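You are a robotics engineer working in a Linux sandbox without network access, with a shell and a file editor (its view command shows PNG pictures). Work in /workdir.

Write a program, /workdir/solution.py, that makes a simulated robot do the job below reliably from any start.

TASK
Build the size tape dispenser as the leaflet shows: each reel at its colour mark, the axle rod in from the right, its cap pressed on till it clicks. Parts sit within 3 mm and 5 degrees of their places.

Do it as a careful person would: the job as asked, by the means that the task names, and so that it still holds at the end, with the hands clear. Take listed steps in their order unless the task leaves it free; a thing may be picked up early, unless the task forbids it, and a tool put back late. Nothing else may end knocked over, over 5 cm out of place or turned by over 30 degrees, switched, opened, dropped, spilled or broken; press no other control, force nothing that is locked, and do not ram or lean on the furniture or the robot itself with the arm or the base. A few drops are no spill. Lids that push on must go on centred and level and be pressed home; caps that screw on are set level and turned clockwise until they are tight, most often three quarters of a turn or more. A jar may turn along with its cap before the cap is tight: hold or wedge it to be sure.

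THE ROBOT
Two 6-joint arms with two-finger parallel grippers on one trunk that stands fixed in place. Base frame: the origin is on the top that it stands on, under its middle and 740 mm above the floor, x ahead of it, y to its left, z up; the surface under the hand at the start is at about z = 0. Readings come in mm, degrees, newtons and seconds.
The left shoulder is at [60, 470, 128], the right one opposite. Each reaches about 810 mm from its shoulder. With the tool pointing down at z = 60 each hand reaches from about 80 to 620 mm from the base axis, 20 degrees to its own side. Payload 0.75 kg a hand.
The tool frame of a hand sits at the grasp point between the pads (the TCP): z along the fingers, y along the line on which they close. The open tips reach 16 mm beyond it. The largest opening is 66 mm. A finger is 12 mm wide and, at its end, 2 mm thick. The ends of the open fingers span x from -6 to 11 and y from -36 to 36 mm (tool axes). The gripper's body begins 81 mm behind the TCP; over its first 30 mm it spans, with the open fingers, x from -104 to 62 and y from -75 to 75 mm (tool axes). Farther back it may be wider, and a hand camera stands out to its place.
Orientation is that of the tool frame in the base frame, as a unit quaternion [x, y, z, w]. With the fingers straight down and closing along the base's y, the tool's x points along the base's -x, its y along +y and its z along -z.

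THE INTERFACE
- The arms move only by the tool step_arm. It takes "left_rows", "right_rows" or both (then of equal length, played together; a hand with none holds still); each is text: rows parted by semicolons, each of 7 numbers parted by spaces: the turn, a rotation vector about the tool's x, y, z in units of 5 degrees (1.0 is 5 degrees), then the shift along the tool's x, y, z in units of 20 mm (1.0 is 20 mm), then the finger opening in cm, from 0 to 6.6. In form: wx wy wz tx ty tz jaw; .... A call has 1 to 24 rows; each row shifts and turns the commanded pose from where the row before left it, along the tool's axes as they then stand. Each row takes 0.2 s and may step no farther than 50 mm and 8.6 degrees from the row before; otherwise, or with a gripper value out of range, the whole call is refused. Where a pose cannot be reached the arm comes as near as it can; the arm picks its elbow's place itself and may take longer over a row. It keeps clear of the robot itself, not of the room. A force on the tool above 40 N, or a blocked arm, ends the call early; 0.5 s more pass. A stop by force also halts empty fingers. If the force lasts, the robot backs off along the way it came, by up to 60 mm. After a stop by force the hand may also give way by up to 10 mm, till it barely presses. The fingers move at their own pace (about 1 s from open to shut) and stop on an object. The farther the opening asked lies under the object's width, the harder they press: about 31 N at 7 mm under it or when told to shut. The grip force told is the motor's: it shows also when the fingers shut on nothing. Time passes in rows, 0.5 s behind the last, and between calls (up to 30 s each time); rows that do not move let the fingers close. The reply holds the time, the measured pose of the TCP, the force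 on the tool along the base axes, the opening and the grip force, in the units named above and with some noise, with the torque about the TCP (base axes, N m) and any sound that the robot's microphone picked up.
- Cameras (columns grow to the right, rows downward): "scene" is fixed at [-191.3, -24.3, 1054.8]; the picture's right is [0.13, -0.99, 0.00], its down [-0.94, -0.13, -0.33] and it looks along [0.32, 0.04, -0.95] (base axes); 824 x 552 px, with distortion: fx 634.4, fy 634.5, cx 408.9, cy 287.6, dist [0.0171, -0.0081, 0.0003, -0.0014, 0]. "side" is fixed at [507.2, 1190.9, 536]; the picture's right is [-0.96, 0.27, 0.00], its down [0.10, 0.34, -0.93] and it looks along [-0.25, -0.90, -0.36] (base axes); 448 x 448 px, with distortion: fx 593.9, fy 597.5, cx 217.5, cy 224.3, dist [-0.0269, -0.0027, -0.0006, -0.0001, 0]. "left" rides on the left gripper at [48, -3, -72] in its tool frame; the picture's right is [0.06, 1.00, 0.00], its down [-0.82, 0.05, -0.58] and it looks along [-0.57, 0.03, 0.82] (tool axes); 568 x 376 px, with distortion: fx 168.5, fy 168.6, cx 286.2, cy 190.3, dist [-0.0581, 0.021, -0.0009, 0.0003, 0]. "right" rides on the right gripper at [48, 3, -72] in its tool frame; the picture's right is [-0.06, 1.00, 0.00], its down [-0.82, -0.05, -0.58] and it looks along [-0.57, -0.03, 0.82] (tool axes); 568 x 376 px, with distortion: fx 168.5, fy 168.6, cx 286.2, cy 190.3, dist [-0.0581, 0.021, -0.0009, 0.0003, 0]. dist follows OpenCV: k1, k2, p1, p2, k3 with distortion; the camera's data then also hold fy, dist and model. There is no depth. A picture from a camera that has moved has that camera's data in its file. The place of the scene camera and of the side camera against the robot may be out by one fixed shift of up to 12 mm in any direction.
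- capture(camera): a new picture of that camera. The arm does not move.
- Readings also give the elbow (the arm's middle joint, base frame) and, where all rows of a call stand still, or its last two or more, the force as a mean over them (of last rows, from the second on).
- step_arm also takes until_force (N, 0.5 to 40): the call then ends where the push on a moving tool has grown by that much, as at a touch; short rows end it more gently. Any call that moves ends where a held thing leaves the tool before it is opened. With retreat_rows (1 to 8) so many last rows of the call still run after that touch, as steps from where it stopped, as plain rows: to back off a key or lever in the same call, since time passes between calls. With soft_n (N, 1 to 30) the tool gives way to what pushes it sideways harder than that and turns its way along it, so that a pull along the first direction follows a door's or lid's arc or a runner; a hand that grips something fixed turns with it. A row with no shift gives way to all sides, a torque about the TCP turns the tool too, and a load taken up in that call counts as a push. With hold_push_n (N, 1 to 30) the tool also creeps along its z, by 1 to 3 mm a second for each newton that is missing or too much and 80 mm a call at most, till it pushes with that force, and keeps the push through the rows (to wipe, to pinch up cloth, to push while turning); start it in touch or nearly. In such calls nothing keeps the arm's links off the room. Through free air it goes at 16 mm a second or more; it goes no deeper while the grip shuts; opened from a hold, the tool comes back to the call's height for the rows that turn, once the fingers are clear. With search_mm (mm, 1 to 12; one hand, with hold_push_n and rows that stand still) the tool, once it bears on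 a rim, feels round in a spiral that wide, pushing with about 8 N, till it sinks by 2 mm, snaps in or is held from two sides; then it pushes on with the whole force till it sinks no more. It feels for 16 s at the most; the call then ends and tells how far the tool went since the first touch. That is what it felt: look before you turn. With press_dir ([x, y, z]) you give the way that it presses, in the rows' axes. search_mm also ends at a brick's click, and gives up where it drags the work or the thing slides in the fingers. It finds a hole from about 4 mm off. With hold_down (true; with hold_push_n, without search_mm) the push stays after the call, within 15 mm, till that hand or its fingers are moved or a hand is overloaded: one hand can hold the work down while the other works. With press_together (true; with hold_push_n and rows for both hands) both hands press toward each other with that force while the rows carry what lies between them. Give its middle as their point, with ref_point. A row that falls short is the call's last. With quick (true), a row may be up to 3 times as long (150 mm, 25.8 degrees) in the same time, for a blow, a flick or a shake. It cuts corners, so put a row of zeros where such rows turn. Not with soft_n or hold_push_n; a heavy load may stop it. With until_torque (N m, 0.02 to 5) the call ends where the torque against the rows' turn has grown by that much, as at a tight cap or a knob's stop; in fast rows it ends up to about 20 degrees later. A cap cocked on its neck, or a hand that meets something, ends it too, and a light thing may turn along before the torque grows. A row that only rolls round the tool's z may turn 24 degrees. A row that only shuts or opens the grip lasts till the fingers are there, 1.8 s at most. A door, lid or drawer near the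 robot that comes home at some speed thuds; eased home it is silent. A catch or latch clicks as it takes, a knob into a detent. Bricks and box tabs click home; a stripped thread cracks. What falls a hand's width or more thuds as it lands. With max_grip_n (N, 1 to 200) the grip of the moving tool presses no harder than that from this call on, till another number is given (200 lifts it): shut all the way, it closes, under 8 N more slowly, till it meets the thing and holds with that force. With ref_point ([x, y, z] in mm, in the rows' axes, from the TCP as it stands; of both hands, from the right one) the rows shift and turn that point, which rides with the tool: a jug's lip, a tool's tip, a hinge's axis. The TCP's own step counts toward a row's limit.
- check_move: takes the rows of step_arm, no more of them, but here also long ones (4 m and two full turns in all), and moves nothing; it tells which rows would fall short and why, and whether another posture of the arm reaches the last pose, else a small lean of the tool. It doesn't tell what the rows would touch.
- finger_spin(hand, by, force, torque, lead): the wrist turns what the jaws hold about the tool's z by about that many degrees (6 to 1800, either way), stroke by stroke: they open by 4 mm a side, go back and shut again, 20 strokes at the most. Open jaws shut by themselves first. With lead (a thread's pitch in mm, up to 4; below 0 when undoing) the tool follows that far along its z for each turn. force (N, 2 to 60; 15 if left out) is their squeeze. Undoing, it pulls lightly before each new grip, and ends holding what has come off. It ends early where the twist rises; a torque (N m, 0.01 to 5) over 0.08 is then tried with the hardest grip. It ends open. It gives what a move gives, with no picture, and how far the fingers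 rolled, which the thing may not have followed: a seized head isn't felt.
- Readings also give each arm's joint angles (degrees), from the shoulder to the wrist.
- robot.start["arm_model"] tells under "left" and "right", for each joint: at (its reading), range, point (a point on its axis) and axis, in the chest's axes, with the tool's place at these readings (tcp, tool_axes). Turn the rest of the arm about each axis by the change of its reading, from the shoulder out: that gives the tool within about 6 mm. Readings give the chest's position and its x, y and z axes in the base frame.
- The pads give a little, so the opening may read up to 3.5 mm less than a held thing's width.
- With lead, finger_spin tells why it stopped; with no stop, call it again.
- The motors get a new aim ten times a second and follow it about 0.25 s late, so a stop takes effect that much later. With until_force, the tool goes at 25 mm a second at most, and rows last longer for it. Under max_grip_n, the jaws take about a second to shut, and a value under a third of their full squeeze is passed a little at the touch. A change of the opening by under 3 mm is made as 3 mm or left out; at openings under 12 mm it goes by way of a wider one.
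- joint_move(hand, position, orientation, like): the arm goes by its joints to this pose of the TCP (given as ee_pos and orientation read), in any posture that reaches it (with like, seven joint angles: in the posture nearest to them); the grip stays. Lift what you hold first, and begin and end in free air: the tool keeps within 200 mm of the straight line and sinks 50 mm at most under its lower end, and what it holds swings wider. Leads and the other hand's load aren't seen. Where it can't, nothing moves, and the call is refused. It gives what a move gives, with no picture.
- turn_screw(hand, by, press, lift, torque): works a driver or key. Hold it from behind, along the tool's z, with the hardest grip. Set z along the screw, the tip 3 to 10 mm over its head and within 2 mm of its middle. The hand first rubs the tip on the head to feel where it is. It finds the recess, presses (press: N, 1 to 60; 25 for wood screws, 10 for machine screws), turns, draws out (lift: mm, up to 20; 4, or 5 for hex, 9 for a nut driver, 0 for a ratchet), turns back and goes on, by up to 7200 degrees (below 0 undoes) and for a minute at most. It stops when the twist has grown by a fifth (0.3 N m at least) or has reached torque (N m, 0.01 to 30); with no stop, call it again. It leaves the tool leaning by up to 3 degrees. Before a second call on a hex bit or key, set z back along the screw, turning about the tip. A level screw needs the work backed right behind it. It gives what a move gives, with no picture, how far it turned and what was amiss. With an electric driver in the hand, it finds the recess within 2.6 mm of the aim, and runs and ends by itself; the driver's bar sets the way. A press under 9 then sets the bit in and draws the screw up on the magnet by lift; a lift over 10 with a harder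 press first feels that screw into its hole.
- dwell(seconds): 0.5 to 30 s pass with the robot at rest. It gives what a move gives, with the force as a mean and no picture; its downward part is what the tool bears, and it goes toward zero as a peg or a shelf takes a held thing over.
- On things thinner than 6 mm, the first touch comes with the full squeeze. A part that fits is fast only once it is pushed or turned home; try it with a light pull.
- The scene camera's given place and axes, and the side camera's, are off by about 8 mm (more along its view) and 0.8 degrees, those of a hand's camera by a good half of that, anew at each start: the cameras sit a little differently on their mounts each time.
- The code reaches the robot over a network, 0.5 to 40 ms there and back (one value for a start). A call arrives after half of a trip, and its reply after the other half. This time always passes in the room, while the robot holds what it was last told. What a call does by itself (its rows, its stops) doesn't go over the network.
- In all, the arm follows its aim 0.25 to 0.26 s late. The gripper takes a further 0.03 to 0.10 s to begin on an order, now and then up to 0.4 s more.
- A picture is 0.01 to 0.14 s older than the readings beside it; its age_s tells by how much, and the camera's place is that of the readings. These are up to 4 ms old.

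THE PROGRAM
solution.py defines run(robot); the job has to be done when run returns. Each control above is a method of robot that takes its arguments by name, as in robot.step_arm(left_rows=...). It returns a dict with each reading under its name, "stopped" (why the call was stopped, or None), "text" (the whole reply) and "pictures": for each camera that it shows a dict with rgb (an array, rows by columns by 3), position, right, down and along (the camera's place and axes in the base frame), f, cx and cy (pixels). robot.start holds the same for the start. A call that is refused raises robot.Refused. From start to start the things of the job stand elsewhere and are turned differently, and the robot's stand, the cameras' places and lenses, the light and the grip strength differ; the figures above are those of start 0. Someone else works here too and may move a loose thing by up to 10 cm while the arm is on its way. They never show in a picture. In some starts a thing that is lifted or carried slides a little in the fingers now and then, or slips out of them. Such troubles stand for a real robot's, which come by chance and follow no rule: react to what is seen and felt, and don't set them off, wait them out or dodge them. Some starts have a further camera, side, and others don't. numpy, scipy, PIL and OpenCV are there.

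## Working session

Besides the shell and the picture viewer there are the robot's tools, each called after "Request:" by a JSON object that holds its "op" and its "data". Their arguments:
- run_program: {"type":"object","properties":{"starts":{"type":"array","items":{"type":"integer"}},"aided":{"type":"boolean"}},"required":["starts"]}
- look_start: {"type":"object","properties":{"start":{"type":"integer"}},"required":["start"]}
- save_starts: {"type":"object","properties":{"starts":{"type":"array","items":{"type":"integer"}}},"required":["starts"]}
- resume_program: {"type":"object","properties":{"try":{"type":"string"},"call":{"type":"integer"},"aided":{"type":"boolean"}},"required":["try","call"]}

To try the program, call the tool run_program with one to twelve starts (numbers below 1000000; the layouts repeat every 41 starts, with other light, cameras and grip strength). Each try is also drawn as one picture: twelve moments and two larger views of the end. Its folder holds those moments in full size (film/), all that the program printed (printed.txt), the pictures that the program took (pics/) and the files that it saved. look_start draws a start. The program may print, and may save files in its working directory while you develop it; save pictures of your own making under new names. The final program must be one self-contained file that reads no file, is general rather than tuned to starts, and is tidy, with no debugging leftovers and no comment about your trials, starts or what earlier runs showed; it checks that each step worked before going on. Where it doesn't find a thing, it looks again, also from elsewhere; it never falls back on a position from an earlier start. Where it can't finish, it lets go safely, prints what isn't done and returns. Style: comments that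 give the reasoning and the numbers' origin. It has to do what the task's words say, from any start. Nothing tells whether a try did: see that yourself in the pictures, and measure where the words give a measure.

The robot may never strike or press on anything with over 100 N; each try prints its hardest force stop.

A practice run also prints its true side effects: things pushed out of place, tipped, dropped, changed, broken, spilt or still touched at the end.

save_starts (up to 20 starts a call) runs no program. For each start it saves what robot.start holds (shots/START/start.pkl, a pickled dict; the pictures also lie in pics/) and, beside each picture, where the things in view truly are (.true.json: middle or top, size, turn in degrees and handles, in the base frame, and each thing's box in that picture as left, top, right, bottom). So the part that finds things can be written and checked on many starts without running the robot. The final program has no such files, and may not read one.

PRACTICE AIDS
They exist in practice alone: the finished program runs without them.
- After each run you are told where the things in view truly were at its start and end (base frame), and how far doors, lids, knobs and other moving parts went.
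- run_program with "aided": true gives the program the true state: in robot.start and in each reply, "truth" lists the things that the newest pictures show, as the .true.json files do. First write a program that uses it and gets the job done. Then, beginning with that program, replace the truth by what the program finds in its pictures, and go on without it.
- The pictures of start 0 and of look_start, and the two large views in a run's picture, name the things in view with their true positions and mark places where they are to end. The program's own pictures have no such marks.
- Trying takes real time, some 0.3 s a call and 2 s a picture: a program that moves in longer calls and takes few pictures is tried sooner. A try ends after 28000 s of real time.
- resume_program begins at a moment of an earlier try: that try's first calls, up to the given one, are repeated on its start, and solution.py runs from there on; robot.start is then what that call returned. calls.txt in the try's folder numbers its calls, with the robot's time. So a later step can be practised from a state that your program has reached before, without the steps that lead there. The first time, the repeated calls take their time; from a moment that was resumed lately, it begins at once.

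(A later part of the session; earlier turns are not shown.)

```bash
cd /workdir; cat src/80_*.py
```

```text
# ---------------------------------------------------------------------------
# The leaflet's steps
# ---------------------------------------------------------------------------

def end_grasps(tilts, past, preferred=0):
    """For a round part that stands on end: from all sides, tilted from its axis. With a tilt
    below 0 the camera is on the low side. The fingertips reach this far past its middle."""
    return [(((tilt - preferred) / 60) ** 2, inv(LYING) @ turn('z', yaw) @ turn('y', tilt) @ DOWN @ shift(-3, 0, past - 16))
            for tilt in tilts for yaw in range(10, 360, 20)]


def side_grasp(y, side, tilt, past, x=3.0):
    """For a round part that lies level: from above, y along it, the camera toward -side * y."""
    return shift(y=y) @ turn('z', 90 * side) @ turn('y', tilt) @ DOWN @ shift(-x, 0, past - 16)


def slant_of(part):
    """The tilt of the hand that holds a round part, counted as in end_grasps."""
    x, _, z = part.local[:3, 1] * -np.sign(part.local[2, 1])
    return np.degrees(np.arctan2(x, -z))


# A round thing is held safely only if the fingertips reach well past its widest part.
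REEL_GRASP = side_grasp(0, 1, 0, 10, 0.5)
# The fingers widen upward; reaching farther than this past a reel's axis, they would not fit its bay.
REACH_IN_BAY = 4
SLANT = -46                 # a hand so tilted from a part's axis clears the table with it upright and level
FINGERTIPS = (-3, 0, 16)    # the corner that leads when the shut fingers push
FULL = TIP - KNOB           # how deep the rod goes in
STARTED = 124               # and how deep the hand can take it before it has to let go
BESIDE_REEL = 18            # the opening with which a finger passes between a roller and a reel
IN_SLOT = (2, 1, 2.5, 1.5, 2, 0.5)
ON_RIBS = (1.5, 3, 1.5, 2, 0, 2)
LAID_IN = (0.4, 3, 1.2, 1, 0, 0.3)
BAR_IN_HAND = (0.3, 0.9, 2, 1.5, 0, 0.5)


class Assembly(Bench):
    def goal(self, part, x=0.0, y=0.0, z=0.0):
        """The pose of the hand that holds a part this far from its place."""
        return self.base.T @ shift(x, y, z) @ part.place @ inv(part.local)

    def offset(self, part):
        """How far a part is from its place: mm along and degrees about the base's axes."""
        T = inv(self.base.T @ part.place) @ part.T
        if part.shape is not DIVIDER:
            T = spun(T @ turn('z', 180 * (T[1, 1] < 0)), UP)
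        return pose_step(T)

    def grasp(self, arm, part, G, opening, doubt, aside=0.0):
        """Takes hold of a part that sits in the holder, on the board or in the base."""
        self.use(arm)
        arm.jaw = opening
        self.travel(arm, arm.within_reach(shift(z=38) @ part.T @ shift(y=aside) @ G))
        seen = self.see(arm, part.on, part, doubt)
        arm.line(arm.within_reach(shift(z=38) @ part.T @ G))
        try:
            self.take(arm, part, part.T @ G)
        except Trouble:
            if not seen:
                part.lose()
            raise

    def draw(self, arm):
        """Lifts a part out of its slot or its notches, slowly while they still guide it."""
        start = arm.T
        arm.line(shift(z=8) @ start, 3, touching=True)
        arm.line(arm.within_reach(shift(z=22) @ start), 6)

    def let_go(self, arm, part, opening, place):
        arm.line(arm.T, touching=True)      # takes the push off
        arm.grip(opening)
        part.put(self.base.T @ place, self.base)

    def slide(self, arm, part):
        """Moves the held part along the base to its place."""
        arm.line(shift(*-self.offset(part)[1] * self.base.T[:3, 1]) @ arm.T, 1.5, touching=True)

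    def centre(self, arm, part, opening, doubt):
        """Lets go of a reel or a roller in the middle of its play. If from above it is then seen
        more than the arm's own scatter off the middle, it is taken and slid again."""
        for attempt in range(4):
            if abs(self.offset(part)[1]) > 1:
                self.slide(arm, part)
            self.let_go(arm, part, opening, shift(y=self.offset(part)[1]) @ part.place)
            G = inv(part.T) @ arm.T
            self.lift(arm, 40)
            seen = self.see(arm, self.base, part, doubt)
            note('centre', part.name, seen, self.offset(part))
            if attempt == 3 or not seen or abs(self.offset(part)[1]) < 1.3 or abs(self.offset(part)[2]) > 2.5:
                break
            self.take(arm, part, self.base.T @ shift(y=self.offset(part)[1]) @ part.place @ G)

    def press_down(self, arm, goal, height, point):
        """Presses the held part into a slot or a row of notches, 3 mm at a time and harder where it
        sticks. Tells whether it is down: one that is wedged in the mouth stays over 5 mm up."""
        force = 2.0
        for _ in range(9):
            before = height()
            arm.press(goal(max(before - 3, 0)), -force * UP, point)
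            note('  pressed', force, height())
            if height() < 0.5 or height() > before - 0.8 and (height() < 3.5 or force > 5):
                break
            force += 1.3 * (height() > before - 0.8)
        return height() < 3.5

    def align(self, arm, part, place, points, doubt):
        """Brings the points of the held part to within 2.5 mm of where place() puts them, by sight."""
        for _ in range(4):
            self.see(arm, self.base, part, doubt)
            T, points_in_hand = place() @ inv(part.local), apply(part.local, points)
            if arm.miss(T, points_in_hand, UP) < 2.5:
                break
            arm.settle(T, 1.5, points_in_hand)
        return points_in_hand

    # ----- dividers -----

    def divider_grasp(self, arm, places):
        """How to hold a divider so that the arm reaches it at all these places, with the cost.

        The hand leans toward the robot, in the divider's plane: the arm reaches
        farther so, and the camera sees the near edge down to the slot.
        """
        grasps = [(((lean - 18) / 35) ** 2, shift(z=29) @ turn('y', -lean) @ DOWN @ shift(x=-2))
                  for lean in (0, 9, 18, 27, 36)]
        return best_of((cost + sum(self.strain(arm, T @ G) for T in places), G) for cost, G in grasps)

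    def slot(self, y, height=0.0):
        return self.base.T @ shift(AXLE_X, y, AXLE_Z + height)

    def view_from_aside(self, arm, part):
        """A hand sees its own divider only edge on, so the other one looks at its face to tell
        how it sits in the fingers. Both measure against the base, which rules out the arms' errors."""
        other, base, before = self.other(arm), self.base.T, part.T
        # At 140 mm the hands stay 35 mm apart, and the divider shows between the open fingers.
        views = [pose(before[:3, 3], base[:3, :3]) @ shift(z=z) @ turn('z', yaw) @ side_grasp(140 * other.sign, arm.sign, tilt, 16)
                 for z, tilt in ((45, -38), (60, -25)) for yaw in (0, 20, -20)]
        cost, T = best_of((self.effort(other, [T], OPEN) + i / 8, T) for i, T in enumerate(views))
        if cost == np.inf:
            return self.look_at(arm.picture(), part, (2, 0.3, 1.5, 0.4, 1.5, 0.4))
        other.jaw = OPEN
        self.travel(other, T)
        if self.see(other, self.base, part, (3, 0.9, 4, 0.4, 3, 0.4)):
            change = pose_step(inv(before) @ base @ inv(self.base.T) @ part.T)
            note('aside', change, pose_step(inv(base) @ self.base.T))
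            part.put(before @ step_pose(change * [1, 0, 1, 0, 1, 0]), arm)
        self.base.put(base)

    def insert_divider(self, arm, part, y):
        """Lowers the held divider into a slot, whose mouth lies 10.5 mm above its floor."""
        def goal(height):
            return self.slot(y, height) @ shift(x, aside) @ inv(part.local)

        def where():
            return apply(inv(self.slot(y)), part.T[:3, 3])

        x, aside, corners = -0.3, 0, [(-50, 0, -40), (50, 0, -40)]
        self.use(arm)
        self.travel(arm, arm.within_reach(goal(30)))
        # The slot's chamfers take it from 1.3 mm off, which the arm misses now and then.
        for aside in (0, 0, 1, -1, 0, 1.8, -1.8):
            self.align(arm, part, lambda: self.slot(y, 28), corners, (0, 0.3, 0, 0.4, 0, 0.4))
            self.view_from_aside(arm, part)
            feet = apply(part.local, corners)
            arm.line(goal(19))
            arm.settle(goal(15), 0.9, feet)
            arm.line(goal(9.5), 3, touching=True)
            note('miss', pose_step(inv(self.slot(y)) @ part.T))
            if self.press_down(arm, goal, lambda: where()[2], feet.mean(0)):
                break
            # A corner that has caught on the rim tips the divider away from that end of the slot.
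            drift = where()[0] - x
            x += 0.8 * np.sign(drift) * (abs(drift) > 2)
            note('stuck', pose_step(inv(self.slot(y)) @ part.T))
            arm.line(goal(28), 10)
        else:
            raise Trouble('the divider does not enter its slot')
        note('down', pose_step(inv(self.slot(y)) @ part.T), arm.force)
        self.let_go(arm, part, 24, shift(AXLE_X, y, AXLE_Z))
        self.lift(arm, 38, 12)

    def seat_divider(self, part):
        """The dividers lie on the left. Those for slots at the end of the left arm's reach
        are stood in a nearer slot, and the right arm takes them on from there."""
        if self.rod.on is self.base:
            raise Trouble('a divider sits askew on the rod')
        y = part.place[1, 3]
        taken = [other.place[1, 3] for other in self.dividers if other.on is self.base and other is not part]
        free = [s for s in SLOTS if s not in taken]

        def onward(arm, s):
            """The cost of handing the divider on from the slot at s."""
            return 0 if s == y else 0.5 + self.divider_grasp(self.other(arm), [self.slot(s), self.slot(y)])[0]

        for _ in range(2):
            if part.on not in self.arms:
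                plans = [(*self.divider_grasp(arm, [part.T, self.slot(s)]), arm, s) for arm in self.arms for s in free]
                cost, G, arm = best_of((cost + onward(arm, s), G, arm) for cost, G, arm, s in plans)
                if cost == np.inf:
                    raise Trouble('no arm reaches both the divider and its slot')
                # Seen edge on, a divider does not show how high or askew it sits.
                self.grasp(arm, part, G, 26, IN_SLOT, 40 * arm.sign)
                self.draw(arm)
            arm = part.on
            stop = min(free, key=lambda s: onward(arm, s) + min(self.strain(arm, self.slot(s) @ inv(part.local)),
                                                                5 - arm.room(self.slot(s) @ inv(part.local)) / 99))
            self.insert_divider(arm, part, stop)
            if stop == y:
                break

    # ----- reels -----

    def fetch_slanted(self, arm, part):
        """Takes a reel or the cap with the hand slanted from its axis, so that it can hold it both on
        end and level. If there is no room for that, the part is first carried to a free place."""
        def regrasp(P):
            # A reel is the same from both ends. On its side, a part may roll away.
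            standing = abs(P[2, 1]) > 0.7
            P = pose(P[:3, 3]) @ LYING if standing and part is not self.cap else P
            return self.choose(arm, part, slanted, P)[0] + (0 if standing else 2)

        height = part.shape.points[:, 1].max()
        slanted = end_grasps([SLANT], height - 7, SLANT)
        anyhow = end_grasps([0, -15, 15, -30, 30, SLANT] if part.T[2, 1] > 0.7 else [SLANT, -90, -180 - SLANT], height - 6.5)
        if part.on is None and self.choose(arm, part, slanted)[0] > 2.0:
            self.fetch(min(self.arms, key=lambda a: self.choose(a, part, anyhow)[0]), part, anyhow)
        if part.on is not None and (part.on is not arm or abs(slant_of(part) - SLANT) > 10):
            helper = part.on
            self.set_down(helper, part, (190, 260 * arm.sign) if arm is helper else (170, 70), regrasp)
            if part.flat:
                part.put(pose(part.T[:3, 3]) @ LYING)
            self.lift(helper, 40, 12)
        if part.on is None:
            self.fetch(arm, part, slanted)

    def stand_reel(self, arm, part):
        """Stands the held reel on its rim and, with the open fingers keeping it from
        rolling off, swings the hand upright about it and takes it again."""
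        G = REEL_GRASP
        self.set_down(arm, part, (200, 230 * arm.sign), lambda P: self.effort(arm, [P @ inv(part.local), P @ G], OPEN))
        arm.line(shift(z=2) @ part.T @ G, 14, about=inv(G)[:3, 3])
        if not self.look_at(arm.picture(), part, (4, 2, 1.5, 1, 0, 3)):
            part.lose()
            raise Trouble('the %s did not stand' % part.name)
        self.take(arm, part, part.T @ G)
        self.lift(arm, 25)

    def upright_hold(self, arm, part):
        """The best way to hold a reel in its bay: the cost, and the reel's pose there. The fingers
        pass before and behind the reel; the hand may lean a little toward the robot for more reach."""
        poses = [self.base.T @ part.place @ turn('y', -lean) @ turn('z', yaw) for lean in (0, 8, 16) for yaw in (0, 180)]
        return best_of((self.effort(arm, [shift(z=30) @ P @ REEL_GRASP], OPEN, self.parts) + (1 - P[2, 2]) * 15, P)
                       for P in poses)

    def seat_reel(self, part):
        arm = min(self.arms, key=lambda a: self.upright_hold(a, part)[0] + 0.3 * (a is self.left))
        if part.on is self.base:
            if any(roller.on is self.base for roller in self.rollers):
                raise Trouble('the %s is off its mark, under the rollers' % part.name)
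            part.put(pose(part.T[:3, 3], self.upright_hold(arm, part)[1][:3, :3]), self.base)
            self.grasp(arm, part, side_grasp(0, 1, 0, REACH_IN_BAY - 1, 0.5), OPEN, ON_RIBS)
            return self.centre(arm, part, OPEN, ON_RIBS)
        if part.on is None and not part.flat:
            grasps = [(0, turn('z', yaw) @ REEL_GRASP) for yaw in (0, 180)]
            cost, taker = best_of((self.upright_hold(a, part)[0] + self.choose(a, part, grasps)[0], a) for a in self.arms)
            if cost < np.inf:
                self.fetch(taker, part, grasps)
        if part.on is None or abs(slant_of(part)) < 70:
            self.fetch_slanted(arm, part)
        arm = part.on
        # A reel is the same from both ends, so its y may be counted either way.
        part.local = part.local @ turn('z', 180 * (part.local[0, 1] * inv(REEL_GRASP)[0, 1] < 0))
        if abs(slant_of(part)) < 70:
            self.stand_reel(arm, part)

        def place(height):
            return shift(z=height) @ self.upright_hold(arm, part)[1]

        # At 70 mm the reel is just above the dividers; at 25 it hangs between them, still clear of the ribs.
        self.use(arm)
        self.travel(arm, arm.within_reach(place(72) @ inv(part.local)))
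        self.see(arm, self.base, part, IN_HAND)
        arm.settle(arm.within_reach(place(68) @ inv(part.local)), 1.5, [part.local[:3, 3]])
        self.approach(arm, place(25) @ inv(part.local))
        self.see(arm, self.base, part, IN_HAND)
        # Where the fingers would not fit the bay any deeper, the reel slips the last few millimetres between them.
        self.lower(arm, part, place(max(16 - part.local[2, 3] - REACH_IN_BAY + 1, -1)))
        self.centre(arm, part, OPEN, ON_RIBS)

    # ----- the rod and its cap -----

    def depth_of_rod(self):
        """How far the rod's tip is past the right divider's outer face."""
        return self.offset(self.rod)[1] + FULL

    def watch(self):
        """The left hand looks down on the base, to tell if it gives way to the rod."""
        self.left.jaw = OPEN
        self.travel(self.left, self.base.T @ shift(AXLE_X, FACE + 45, 85) @ side_grasp(0, 1, 25, 0))
        self.see(self.left, self.base)

    def start_rod(self, part):
        """Threads the rod through three dividers: with less, its knob's weight would lever one of them up."""
        arm = self.right
        if part.on is not arm:
            places = [self.base.T @ shift(y=depth - FULL) @ part.place for depth in (-8, STARTED)]
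            grasps = [(sum(self.strain(arm, P @ G) for P in places) + (12 - past) / 4, G) for past in (12, 8, 4)
                      for G in (side_grasp(2, 1, tilt, past) for tilt in (-18, -24, -12))]
            if part.on is None:
                self.fetch(arm, part, grasps)
            else:
                G = best_of((cost + self.effort(arm, [part.T @ G], 26, [part]), G) for cost, G in grasps)[1]
                self.grasp(arm, part, G, 28, IN_NOTCHES)
                self.draw(arm)

        def goal(depth, off):
            # An offset that finds the first hole makes up for a tilt in the fingers, which counts less farther in.
            x, z = np.multiply(off, 1 - max(depth, 0) / TIP)
            return self.goal(part, x, depth - FULL, z - 1)

        def push(depth, off):
            """Whether the rod goes in that far. Where it is blocked, the base slides away instead;
            where it only rubs, the soft arm falls short and has to push harder."""
            before = self.base.T
            arm.line(goal(depth, off), 6, touching=True)
            for force in (0, 2, 4, 6):
                if force:
                    arm.press(goal(depth, off), force * before[:3, 1], part.local[:3, 3])
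                self.see(self.left, self.base)
                note('pushed', depth, force, self.depth_of_rod(), self.offset(part), 'base', pose_step(inv(before) @ self.base.T), arm.force)
                if (inv(before) @ self.base.T)[1, 3] > 3:
                    return False
                if self.depth_of_rod() > depth - 6.5:
                    return True
            return False

        self.use(arm)
        self.travel(arm, self.goal(part, 0, -20 - FULL))
        self.watch()
        # The countersink takes the tip from 3.5 mm off. Rather too low than too high: a divider
        # lifts a low rod into line, but a high rod lifts the divider.
        for off in ((0, -1), (0, -4), (0, 2), (3, -1), (-3, -1), (2.5, -4), (-2.5, -4), (0, -7), (0, 5)):
            self.look_at(arm.picture(), part, BAR_IN_HAND)
            arm.settle(goal(-6, off), 0.9, [apply(part.local, (0, TIP, 0))], self.base.T[:3, 1])
            if push(14, off) and push(30, off):
                break
            arm.line(goal(-14, off), 8)
        else:
            raise Trouble('the rod does not find the first hole')
        # The hand stops 20 mm before the divider, wherever along the rod it has come to hold it.
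        last = min(STARTED, TIP - 20 - inv(part.local)[1, 3])
        for hole, depth in ((42, 56), (56, 76), (84, 98), (98, last)):
            for nudge in ((0, 0), (0, -2), (0, 2), (2, 0), (-2, 0)):
                if push(depth, np.add(off, nudge)):
                    break
                arm.line(goal(hole - 8, off), 6, touching=True)
            else:
                raise Trouble('the rod is blocked %d mm in' % hole)
        self.let_go(arm, part, 34, shift(y=self.depth_of_rod() - FULL) @ part.place)
        self.lift(arm, 38, 12)

    def behind_knob(self, depth):
        """The right hand with its shut fingertips on the middle of the knob, the rod being that far in."""
        return self.base.T @ shift(y=depth - FULL) @ self.rod.place @ side_grasp(KNOB_END, 1, -38, 0, FINGERTIPS[0])

    def seat_rod(self, part):
        """Pushes the knob home with the shut fingertips, which leaves the rod free to find the last holes."""
        arm = self.right
        if part.on is self.base:
            self.use(arm)
        else:
            self.start_rod(part)
        # The shut fingers hide the knob, so they come down well behind where it can be.
        start = min(self.depth_of_rod(), STARTED) - 16
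        arm.jaw = 0
        self.travel(arm, shift(z=14) @ self.behind_knob(start - 8))
        self.watch()
        self.see(arm, self.base)
        arm.settle(self.behind_knob(start), 1.2, [FINGERTIPS])
        for depth in (STARTED, 140, 160, FULL - 8, FULL + 1):
            arm.line(self.behind_knob(depth), 6, touching=True)
            self.see(self.left, self.base)
            short = apply(inv(self.base.T @ part.place) @ arm.T, FINGERTIPS)[1] - KNOB_END
            part.put(self.base.T @ shift(y=min(short, 0)) @ part.place, self.base)
            note('pushed', depth, self.depth_of_rod(), arm.force)
            if self.depth_of_rod() < depth - 7:
                arm.line(self.behind_knob(self.depth_of_rod() - 12), 8)
                raise Trouble('the rod is blocked %d mm in' % self.depth_of_rod())
        arm.line(self.behind_knob(FULL - 12), 8)

    def press_together(self, force, goals, points):
        """Both hands go to their goals while a push toward each other, along the rod, builds up or fades."""
        rows = {}
        for arm, T, point in zip(self.arms, goals, points):
            aims = arm.pressing(T, -arm.sign * force * self.base.T[:3, 1], point, 4)
            rows[arm.side + '_rows'], arm.aim = arm.rows(aims), aims[-1]
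        reply = self.robot.step_arm(**rows)
        for arm in self.arms:
            arm.read(reply)
            if reply['stopped']:
                arm.aim, arm.bent = arm.q.copy(), np.zeros(6)
        return not reply['stopped']

    def squeeze(self, left):
        """Presses the cap and the knob together, harder and harder, till the cap snaps on.

        It snaps only if it is centred on the pin within a millimetre or two, so what the
        hands drift off the rod's line under the load is made good at every step.
        """
        along, starts = self.base.T[:3, 1], (left, self.right.T)
        points, trims = (self.cap.local[:3, 3], FINGERTIPS), np.zeros((2, 3))
        # It takes about 12 N; with the joints' friction, more than 24 would set off the robot's stop.
        for force in (4, 7, 10, 13, 16, 20, 24):
            moved = np.array([apply(arm.T, p) - apply(T, p) for arm, T, p in zip(self.arms, starts, points)])
            due = np.outer([(moved[0] - moved[1]) @ along, 0], along)
            trims += 0.5 * (due - moved)
            went_on = self.press_together(force, [shift(*d) @ T for d, T in zip(due + trims, starts)], points)
            note('squeeze', force, self.left.force, self.right.force, moved.ravel())
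            if not went_on or self.snapped() or norm(moved - due, axis=1).max() > 6:
                break
        self.press_together(0, [arm.T for arm in self.arms], points)

    def snapped(self):
        return any('snap' in sound or 'click' in sound for sound in self.left.heard + self.right.heard)

    def cap_gap(self):
        """How far the held cap is seen to be from its place, along the rod."""
        self.see(self.left, self.base, self.cap, (0.4, 2, 2, 3, 0, 1))
        note('cap', self.offset(self.cap), 'hold', pose_step(self.cap.local)[:3])
        return self.offset(self.cap)[1]

    def press_cap(self, part):
        """The left hand presses the cap on while the right backs the knob."""
        self.use(self.left)
        self.travel(self.left, self.goal(part, y=24))
        self.right.jaw = 0
        self.travel(self.right, shift(z=12) @ self.behind_knob(FULL - 16))
        self.left.heard.clear()
        self.right.heard.clear()
        for x, z in ((0, 0), (0, 0), (0, 0), (0, 1.5), (0, -1.5), (1.5, 0), (-1.5, 0), (0, 0), (0, 3), (0, -3)):
            self.right.line(self.behind_knob(FULL - 10))
            self.see(self.right, self.base)
            self.right.settle(self.behind_knob(FULL - 6), 1.0, [FINGERTIPS])
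            self.right.line(self.behind_knob(FULL), 3, touching=True)
            self.cap_gap()
            # The pin goes 12 mm into the cap, so a cap that gets nearer than that has it inside.
            self.left.settle(self.goal(part, x, 15.5, z), 0.7, [part.local[:3, 3]], self.base.T[:3, 1])
            self.left.line(self.goal(part, x, 6, z), 3, touching=True)
            y = self.cap_gap()
            if y < 9.5:
                self.squeeze(self.goal(part, x / 2, y, z / 2))
            if self.snapped():
                break
            self.left.line(self.goal(part, y=20), 5)
        else:
            raise Trouble('the cap does not snap on')
        self.right.line(self.behind_knob(FULL - 15), 8)

    def seat_cap(self, part):
        arm = self.left
        if part.on is self.base:
            self.grasp(arm, part, side_grasp(0, 1, 90 + SLANT, 3), 42, (1, 3, 1, 2, 0, 2))
        else:
            self.fetch_slanted(arm, part)
            checkpoint(self, 'capheld')
            self.press_cap(part)
        # The dividers can lean, which leaves the capped rod some 5 mm of play; it belongs in the middle.
        for _ in range(3):
            if abs(self.cap_gap()) < 1:
                break
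            self.slide(arm, part)
        self.let_go(arm, part, 44, part.place)
        arm.line(arm.T @ shift(z=-30), 10)

    # ----- rollers -----

    def seat_roller(self, part):
        """Lays a roller in a row of notches, gripping it over one of the two middle bays."""
        def grasps(arm):
            for y, side, tilt, past in product((21, -21), (1, -1), (0, -15, -30, -42, 15, 30), (9, 6, 3)):
                # A hand that leans over a divider keeps farther from it.
                G = side_grasp(y - side * tilt / 6, side, tilt, past)
                # The nearer collar should be in the picture, to show how far the roller has slid.
                collar = apply(inv(G @ arm.mount), (0, -95 * side, 0))
                cost = self.effort(arm, [self.base.T @ shift(z=2) @ part.place @ G], BESIDE_REEL, [part])
                yield cost + (collar[1] < -collar[2]) + (tilt / 90) ** 2 + (9 - past) / 3, G

        if part.on not in self.arms:
            options = {arm: [(cost, turn('z', flip) @ G) for cost, G in grasps(arm) for flip in (0, 180)]
                       for arm in self.arms}
            lodged = part.on is self.base and norm(self.offset(part)[[0, 2]]) < 3
            # In the base, the fingers' room has been reckoned already.
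            at = shift(z=16 * (part.on is self.base)) @ part.T
            cost, G, arm = best_of((*self.choose(arm, part, options[arm], at), arm) for arm in self.arms)
            if cost == np.inf:
                raise Trouble('there is no way to hold the roller')
            if part.on is None:
                self.fetch(arm, part, options[arm])
            else:
                self.grasp(arm, part, G, BESIDE_REEL if part.on is self.base else 28, LAID_IN)
                if lodged:
                    return self.centre(arm, part, BESIDE_REEL, LAID_IN)
                self.draw(arm)
        arm = part.on
        # A roller is the same from both ends: it is counted the way that suits the hand's hold on it.
        holds = list(grasps(arm))
        part.local = min((part.local @ turn('z', flip) for flip in (0, 180)),
                         key=lambda local: min(norm(pose_step(local @ G)) + 10 * cost for cost, G in holds))
        note('roller hold', pose_step(inv(part.local) @ inv(DOWN)))
        self.use(arm)
        self.travel(arm, arm.within_reach(self.goal(part, z=28)))
        for x, y in ((0, 0), (0, 0), (1, 0), (-1, 0), (0, 3), (0, -3), (2, 0), (-2, 0)):
            ends = self.align(arm, part, lambda: self.base.T @ shift(z=22) @ part.place,
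                              [(0, -FACE, 0), (0, FACE, 0)], BAR_IN_HAND)
            # The notches' mouths are 12 mm above the roller's place.
            arm.settle(self.goal(part, x, y, 16.5), 1.0, ends)
            arm.line(self.goal(part, x, y, 5), 3, touching=True)
            note('miss', self.offset(part))
            if self.press_down(arm, lambda z: self.goal(part, x, y, z), lambda: self.offset(part)[2], (0, 0, 8)):
                break
            note('stuck', self.offset(part))
            arm.line(self.goal(part, z=22))
        else:
            raise Trouble('the roller does not enter the notches')
        note('down', self.offset(part))
        self.centre(arm, part, BESIDE_REEL, LAID_IN)
```

```bash
cd /workdir; cat src/90_*.py
```

```text
# ---------------------------------------------------------------------------
# The whole job: each step is checked by sight, and tried again where it failed
# ---------------------------------------------------------------------------

# For each kind of part: how far off its check looks for it, and how far off it may be seen (mm and
# degrees). The limits leave the measurement's own error inside the 3 mm and 5 degrees that are asked
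# for; where slots and holes hold a part, they only have to tell a seated part from one that is not.
CHECKS = dict(divider=(IN_SLOT, (2.5, 3.5, 2.8, 5.5, 2.5, 3)),
              reel=(ON_RIBS, (2.5, 2, 3, 4, 180, 4)),
              rod=((0.5, 3, 0.3, 0.2, 0, 0.2), (3, 6.5, 3, 3, 180, 3)),
              cap=((1, 3, 1, 2, 0, 2), (3, 2, 3, 6, 180, 6)),
              roller=(LAID_IN, (2, 2.2, 4, 3, 180, 3)))
MOST_TRIES = 6


class Job(Assembly):
    def steps(self):
        """The parts in the leaflet's order, each with its place and the step that puts it there."""
        reels = [self.reels[colour] for colour in self.colours]
        # The reels rest on their ribs and the rod in its holes, a little under the holes' middle.
        yield from ((part, shift(AXLE_X, y, AXLE_Z), self.seat_divider) for part, y in zip(self.dividers, SLOTS))
        yield from ((part, shift(AXLE_X, y, AXLE_Z - 0.4), self.seat_reel) for part, y in zip(reels, BAYS))
        yield self.rod, shift(AXLE_X, -FACE - KNOB, AXLE_Z - 0.4), self.seat_rod
        yield self.cap, shift(AXLE_X, FACE + 11.7, AXLE_Z - 0.5), self.seat_cap
        yield from ((part, shift(x, 0, NOTCH_Z), self.seat_roller) for part, x in zip(self.rollers, NOTCHES))

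    def sits(self, part):
        """Looks from above whether a part is in its place."""
        kind = part.name.split()[-1]
        doubt, limits = CHECKS[kind]
        x, y = part.place[:2, 3]
        # A divider and the two ends are seen from the side; a reel's faces show best edge on.
        views = dict(divider=(y + 45, y - 45), reel=(y,), rod=(-FACE - 35,), cap=(FACE + 35,), roller=(0,))[kind]
        options = [(self.strain(arm, T) + norm((T - arm.T)[:3, 3]) / 100 + ((lean - 18) / 35) ** 2, arm, T)
                   for arm in self.arms for y in views for lean in (0, 18, 36)
                   for T in [self.base.T @ shift(x + 8, y, OVERHEAD + 20) @ turn('y', -lean) @ DOWN]]
        cost, arm, T = best_of(options)
        if cost == np.inf:
            raise Trouble('no hand gets a view of the %s' % part.name)
        self.use(arm)
        arm.jaw = OPEN
        self.travel(arm, T)
        seen = self.see(arm, self.base, part, doubt)
        note('check', part.name, seen, self.offset(part))
        if not seen or (np.abs(self.offset(part)) > limits).any():
            return False
        part.put(self.base.T @ shift(y=self.offset(part)[1] * (kind != 'divider')) @ part.place, self.base)
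        return True

    def back_off(self, arm):
        """After a trouble: sees what the hand still holds, and frees it from what it touches."""
        arm.read(self.robot.dwell(seconds=1.5))
        load = self.load(arm)
        if load is not None and arm.gap < load.width / 2:
            note('DROPPED', load.name, load.T[:3, 3])
            load.lose()
            arm.grip(30)
        elif load is None and arm.jaw == 0 and arm.gap > 3:
            arm.grip(arm.gap + 14)
        elif load in (self.rod, self.cap):
            x, y, z = self.offset(load)[:3]
            out = 25 - y if load is self.cap else -20 - FULL - y
            if np.hypot(x, z) < 15 and out * arm.sign > 0:
                arm.line(shift(*out * self.base.T[:3, 1]) @ arm.T, 6, touching=True)

    def build(self):
        tries, troubled = {}, True
        while True:
            part = None
            try:
                if troubled:
                    for arm in self.arms:
                        self.back_off(arm)
                    self.survey()
                    troubled = False
                steps = []
                for other, other.place, step in self.steps():
                    if not other.seated and tries.get(other, 0) < MOST_TRIES:
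                        steps.append((other, step))
                if not steps:
                    return
                # What is in a hand comes first.
                part, step = min(steps, key=lambda entry: entry[0].on not in self.arms)
                for needed in (self.base, part, part.on):
                    if getattr(needed, 'lost', False):
                        raise Trouble('the %s is nowhere to be seen' % needed.name)
                if part.on is not self.base or not self.sits(part):
                    step(part)
                    if part is self.cap:
                        # The rod can drag a reel along, and the rollers will shut the reels in.
                        for reel in self.reels.values():
                            reel.seated = False
                    if not self.sits(part):
                        raise Trouble('the %s does not sit right' % part.name)
                part.seated = True
                checkpoint(self, part.name.split()[0])
            except (Trouble, self.robot.Refused) as trouble:
                note('TROUBLE', trouble)
                tries[part], troubled = tries.get(part, 0) + 1, True
                # A part that is all but in its place does not hold up the rest; any other would.
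                nearly = part is not None and part.on is self.base and norm(self.offset(part)[:3]) < 7
                if tries[part] >= MOST_TRIES and not nearly:
                    raise
                # Whatever went wrong may have upset what was done before.
                for other in self.parts:
                    other.seated = False

    def finish(self):
        """Lays down what the hands still hold, and takes them out of the way."""
        for arm in self.arms:
            try:
                self.back_off(arm)
                load = self.load(arm)
                if load is not None:
                    self.set_down(arm, load, (200, 230 * arm.sign))
                    self.lift(arm, 40)
                self.park(arm)
            except (Trouble, self.robot.Refused) as trouble:
                print('The %s hand could not be put away: %s.' % (arm.side, trouble))


def run(robot):
    job = Job(robot)
    try:
        job.build()
    except (Trouble, robot.Refused) as trouble:
        print('Giving up: %s.' % trouble)
    job.finish()
    undone = [part.name for part in job.parts if part.width and not part.seated]
    print('Not seen in place: %s.' % ', '.join(undone) if undone else 'The dispenser is built.')
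```

```bash
cd /workdir; cat dev/debug.py; cat dev/tv.py; cat /tmp/sub.py; grep -n "" runs/031_start54/log.txt | sed -n '1,200p' | awk 'NR>0' | grep -E "^[0-9]+:.*(10[0-9]|11[0-9]|26[0-9]|27[0-9])" | head -40
```

```text
# ---- development only ----
import pickle, time, os
from PIL import Image
np.set_printoptions(precision=2, suppress=True, linewidth=220)
DEV = dict(n=0, calls=0, time=0, truth=None)
def note(*a):
    print('[%d %ds]' % (DEV['calls'], DEV['time']), *[('%.2f' % x if isinstance(x, (float, np.floating)) else x) for x in a], flush=True)
def trace(tag, pics, bodies, ground='table'):
    pics = pics if isinstance(pics, list) else [pics]
    DEV['n'] += 1
    os.makedirs('tr', exist_ok=True)
    names = {id(v): k for k, v in globals().items() if isinstance(v, Shape)}
    names.update({id(v): 'REELS["%s"]' % k for k, v in REELS.items()})
    def on(b): return None if b.on is None else ('p', pics.index(b.on)) if b.on in pics else ('b', bodies.index(b.on)) if b.on in bodies else None
    pickle.dump(dict(tag=tag, ground=ground, pics=[{k: v for k, v in p.__dict__.items() if k not in ('features', '_tints', 'blind', 'rgb')} | dict(blind=np.packbits(p.blind), png=cv2.imencode('.png', p.rgb)[1]) for p in pics],
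                     bodies=[dict(shape=names.get(id(b.shape)) or b.shape.__dict__, T=b.T, sigma=b.sigma, used=b.used, on=on(b), seen=b.seen, match=b.match) for b in bodies], truth=DEV['truth']), open('tr/%03d.pkl' % DEV['n'], 'wb'))
    note('  #%d' % DEV['n'], tag, ' '.join('%s%d/%d' % (names.get(id(b.shape), '?').replace('REELS["', '')[:3], b.seen, 100*b.match) for b in bodies if b.used and b.seen))
class Spy:
    def __init__(self, robot): self._r = robot; self.start = robot.start; self.Refused = robot.Refused
    def __getattr__(self, name):
        f = getattr(self._r, name)
        def call(**k):
            r = f(**k); DEV['calls'] += 1
            DEV['time'] = r.get('time', DEV['time'])
            if r.get('truth'): DEV['truth'] = r['truth']
            extra = {a: b for a, b in r.items() if not a.startswith(('left_', 'right_', 'chest', 'left joints', 'right joints')) and a not in ('text', 'time', 'truth', 'pictures', 'stops so far') and b}
            if extra: note('   reply', name, extra)
            return r
        return call
def checkpoint(job, tag):
    r = job.robot
    job.robot = None
    for a in job.arms: a.robot = None; a.reply = {k: v for k, v in a.reply.items() if k not in ('pictures', 'truth')}
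    names = {id(v): k for k, v in globals().items() if isinstance(v, Shape)}
    names.update({id(v): 'REELS["%s"]' % k for k, v in REELS.items()})
    import io
    class P(pickle.Pickler):
        def persistent_id(self, o):
            if isinstance(o, Shape) and id(o) in names: return names[id(o)]
            if isinstance(o, type) and o.__name__ in ('Job', 'Arm', 'Part', 'Shape'): return o.__name__
    f = io.BytesIO(); P(f, 2).dump(job)
    open('cp_%04d_%s.pkl' % (DEV['calls'], tag), 'wb').write(f.getvalue())
    job.robot = r
    for a in job.arms: a.robot = r
    note('checkpoint', tag)
def restore(robot, data):
    import io, base64
    class U(pickle.Unpickler):
        def persistent_load(self, name): return eval(name)
    job = U(io.BytesIO(base64.b64decode(data))).load()
    job.robot = robot
    for a in job.arms:
        a.robot = robot
        if not hasattr(a, 'heard'): a.heard = []
    for p in job.parts + job.fixtures:
        if not hasattr(p, 'tumbled'): p.tumbled = False
    if 'patch' in globals(): patch(job)
    return job
import sys
class Quiet:
    """Notes go to a file, so the tool's reply stays short."""
    def __init__(self): self.f=open('log.txt','w')
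    def write(self,s): self.f.write(s); self.f.flush()
    def flush(self): pass
def note(*a):
    if 'log' not in DEV: DEV['log']=Quiet()
    print('[%d %ds]' % (DEV['calls'], DEV['time']), *[('%.2f' % x if isinstance(x, (float, np.floating)) else x) for x in a], file=DEV['log'])
    if a[0] in ('TROUBLE',): print('[%d]' % DEV['calls'], *a)
def truths():
    return '; '.join('%s %s y%d t%d'%(e['name'].split()[-1],np.array(e['centre']).astype(int),e.get('yaw',0),e.get('tilt',0)) for e in DEV['truth'] or [] if e['name'].split()[-1] not in ('shorts','t-shirt','leaflet'))
"""tv.py run n [n...] : overlay of traces"""
from core import *
import core
from common import mont,save,glob,pickle
def loadtr(run,n):
    d=pickle.load(open(glob.glob('/workdir/runs/%s*/tr/%03d.pkl'%(run,n))[0],'rb'))
    pics=[]
    for p in d['pics']:
        q=Picture.__new__(Picture);q.__dict__.update(p)
        q.rgb=cv2.imdecode(p['png'],1);q.blind=np.unpackbits(p['blind'])[:q.height*q.width].reshape(q.height,q.width)>0
        q.features=cv2.GaussianBlur(q.rgb.astype(np.float32)@OPPONENT.T,(0,0),0.6);q._tints=None;pics.append(q)
    bodies=[]
    for b in d['bodies']:
        if isinstance(b['shape'],str): s=eval(b['shape'],core.__dict__)
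        else: s=Shape();s.__dict__.update(b['shape'])
        B=Body(s,b['T'],b['sigma'],None,b['used']);B.name=b['shape'] if isinstance(b['shape'],str) else '?';B.seen,B.match=b['seen'],b['match'];bodies.append(B)
    for b,B in zip(d['bodies'],bodies):
        if b['on']: B.on=(pics if b['on'][0]=='p' else bodies)[b['on'][1]]
    return pics,bodies,d
if __name__=='__main__':
    args=sys.argv[1:];raw='-r' in args;full='-f' in args;args=[a for a in args if a[0]!='-']
    ims=[];lab=[]
    for a in args:
        if not a.isdigit() or a is args[0]: run=a;continue
        pics,bodies,d=loadtr(run,int(a))
        for p in pics:
            im=overlay(p,bodies,3,(0,0,p.width,p.height) if full else None)
            if raw: im=(255*(p.rgb/255.)**(1/1.3)).astype(np.uint8)
            f=min(900/im.shape[1],640/im.shape[0]);ims.append(cv2.resize(im,None,fx=f,fy=f,interpolation=cv2.INTER_AREA if f<1 else cv2.INTER_CUBIC));lab.append(a+' '+d['tag'])
    mont(ims,2 if len(ims)>1 else 1,'a.png',lab=lab)
def sub(f,a,b,n=1):
    s=open(f).read(); assert s.count(a)>=1,(f,a); assert n!=1 or s.count(a)==1,(f,a,s.count(a)); open(f,'w').write(s.replace(a,b))
def cut(f,a,b,new):
    s=open(f).read(); assert s.count(a)==1,(a,s.count(a)); i=s.index(a); j=s.index(b,i) if b else len(s); open(f,'w').write(s[:i]+new+s[j:])
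G,V,S,H,A,U,B,J,R=['/workdir/src/'+x for x in('10_geometry.py','20_vision.py','30_shapes.py','40_hand.py','50_arm.py','60_setup.py','70_bench.py','80_job.py','90_run.py')]
28:[56 105s]   #21 calib BAS942/94
29:[57 111s] calibrated right 16 1.29 [-0.57 -0.5  -0.3   2.97 -0.98 -4.05  0.28 -0.44 -1.37] [ 53.57   2.   -74.84] [341.09   4.12] 0.04
30:[57 111s] marks ['red', 'yellow', 'green', 'blue']
31:[58 111s]   #22 base BAS660/96
32:[58 111s]   hint base 0.20 0.95 [348. -15.   4.] -1 False
33:[58 111s]   #23 base BAS656/96
34:[58 111s]   hint base 0.71 0.95 [348. -14.   5.] -1 False
35:[58 111s]   #24 base BAS659/95
36:[58 111s]   hint base 0.44 0.94 [348. -15.   4.] -1 False
37:[58 111s]   #25 base BAS660/96
38:[58 111s]   hint base 0.43 0.95 [348. -15.   4.] -1 False
39:[58 111s]   #26 base BAS661/96
40:[58 111s]   hint base 0.29 0.95 [348. -14.   5.] -1 False
41:[58 111s]   #27 base BAS658/58
42:[58 111s]   hint base 0.23 0.57 [348.  28.   5.] 0 False
43:[58 111s] spot base 1.66 (array([348., -14.,   0.]), -1, np.False_)
44:[59 111s]   #28 holder HOL395/88 DIV102/98 DIV75/100 DIV68/100 DIV46/100 DIV50/100
45:[59 111s]   hint holder 0.30 0.92 [331. 287.  10.] -1 False
46:[59 111s]   #29 holder HOL397/58 DIV106/0 DIV102/98 DIV72/97 DIV70/100 DIV82/100
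47:[59 111s]   hint holder 0.23 0.66 [332. 244.   5.] -1 False
48:[59 111s]   #30 holder HOL394/88 DIV103/97 DIV76/100 DIV70/100 DIV45/100 DIV49/100
49:[59 111s]   hint holder 0.23 0.92 [331. 286.   9.] -1 False
50:[59 111s]   #31 holder HOL389/49 DIV104/1 DIV105/0 DIV104/98 DIV74/100 DIV70/100
51:[59 111s]   hint holder 0.20 0.52 [332. 202.   4.] 0 False
52:[59 111s]   #32 holder HOL174/19 DIV38/2 DIV67/4 DIV76/3 DIV40/0 DIV6/0
53:[59 111s]   hint holder 0.19 0.10 [115. 486.  -2.] -1 False
54:[59 111s] spot holder 1.23 (array([331., 287.,   0.]), -1, np.False_)
55:[59 111s]   #33 board BOA291/30 ROD126/68 ROL91/1 ROL89/23
56:[59 111s]   hint board 0.32 0.32 [ 362. -260.    4.] 0 False
57:[59 111s]   #34 board BOA316/93 ROD131/68 ROL94/74 ROL92/77
58:[59 111s]   hint board 0.32 0.82 [ 359. -302.   12.] 0 False
59:[59 111s]   #35 board BOA299/44 ROD139/63 ROL85/4 ROL87/1
60:[59 111s]   hint board 0.27 0.36 [ 364. -225.    1.] 1 False
61:[59 111s]   #36 board BOA304/33 ROD140/0 ROL79/75 ROL84/52
62:[59 111s]   hint board 0.24 0.34 [ 362. -346.    3.] 0 False
63:[59 111s]   #37 board BOA317/93 ROD130/67 ROL92/72 ROL92/77
64:[59 111s]   hint board 0.23 0.81 [ 360. -303.   10.] 0 False
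65:[59 111s] spot board 1.14 (array([ 359., -302.,    0.]), 0, np.False_)
66:[59 111s]   #38 red reel red56/96
67:[59 111s]   hint red reel 0.72 0.82 [ 375. -287.   20.] 0 True
```

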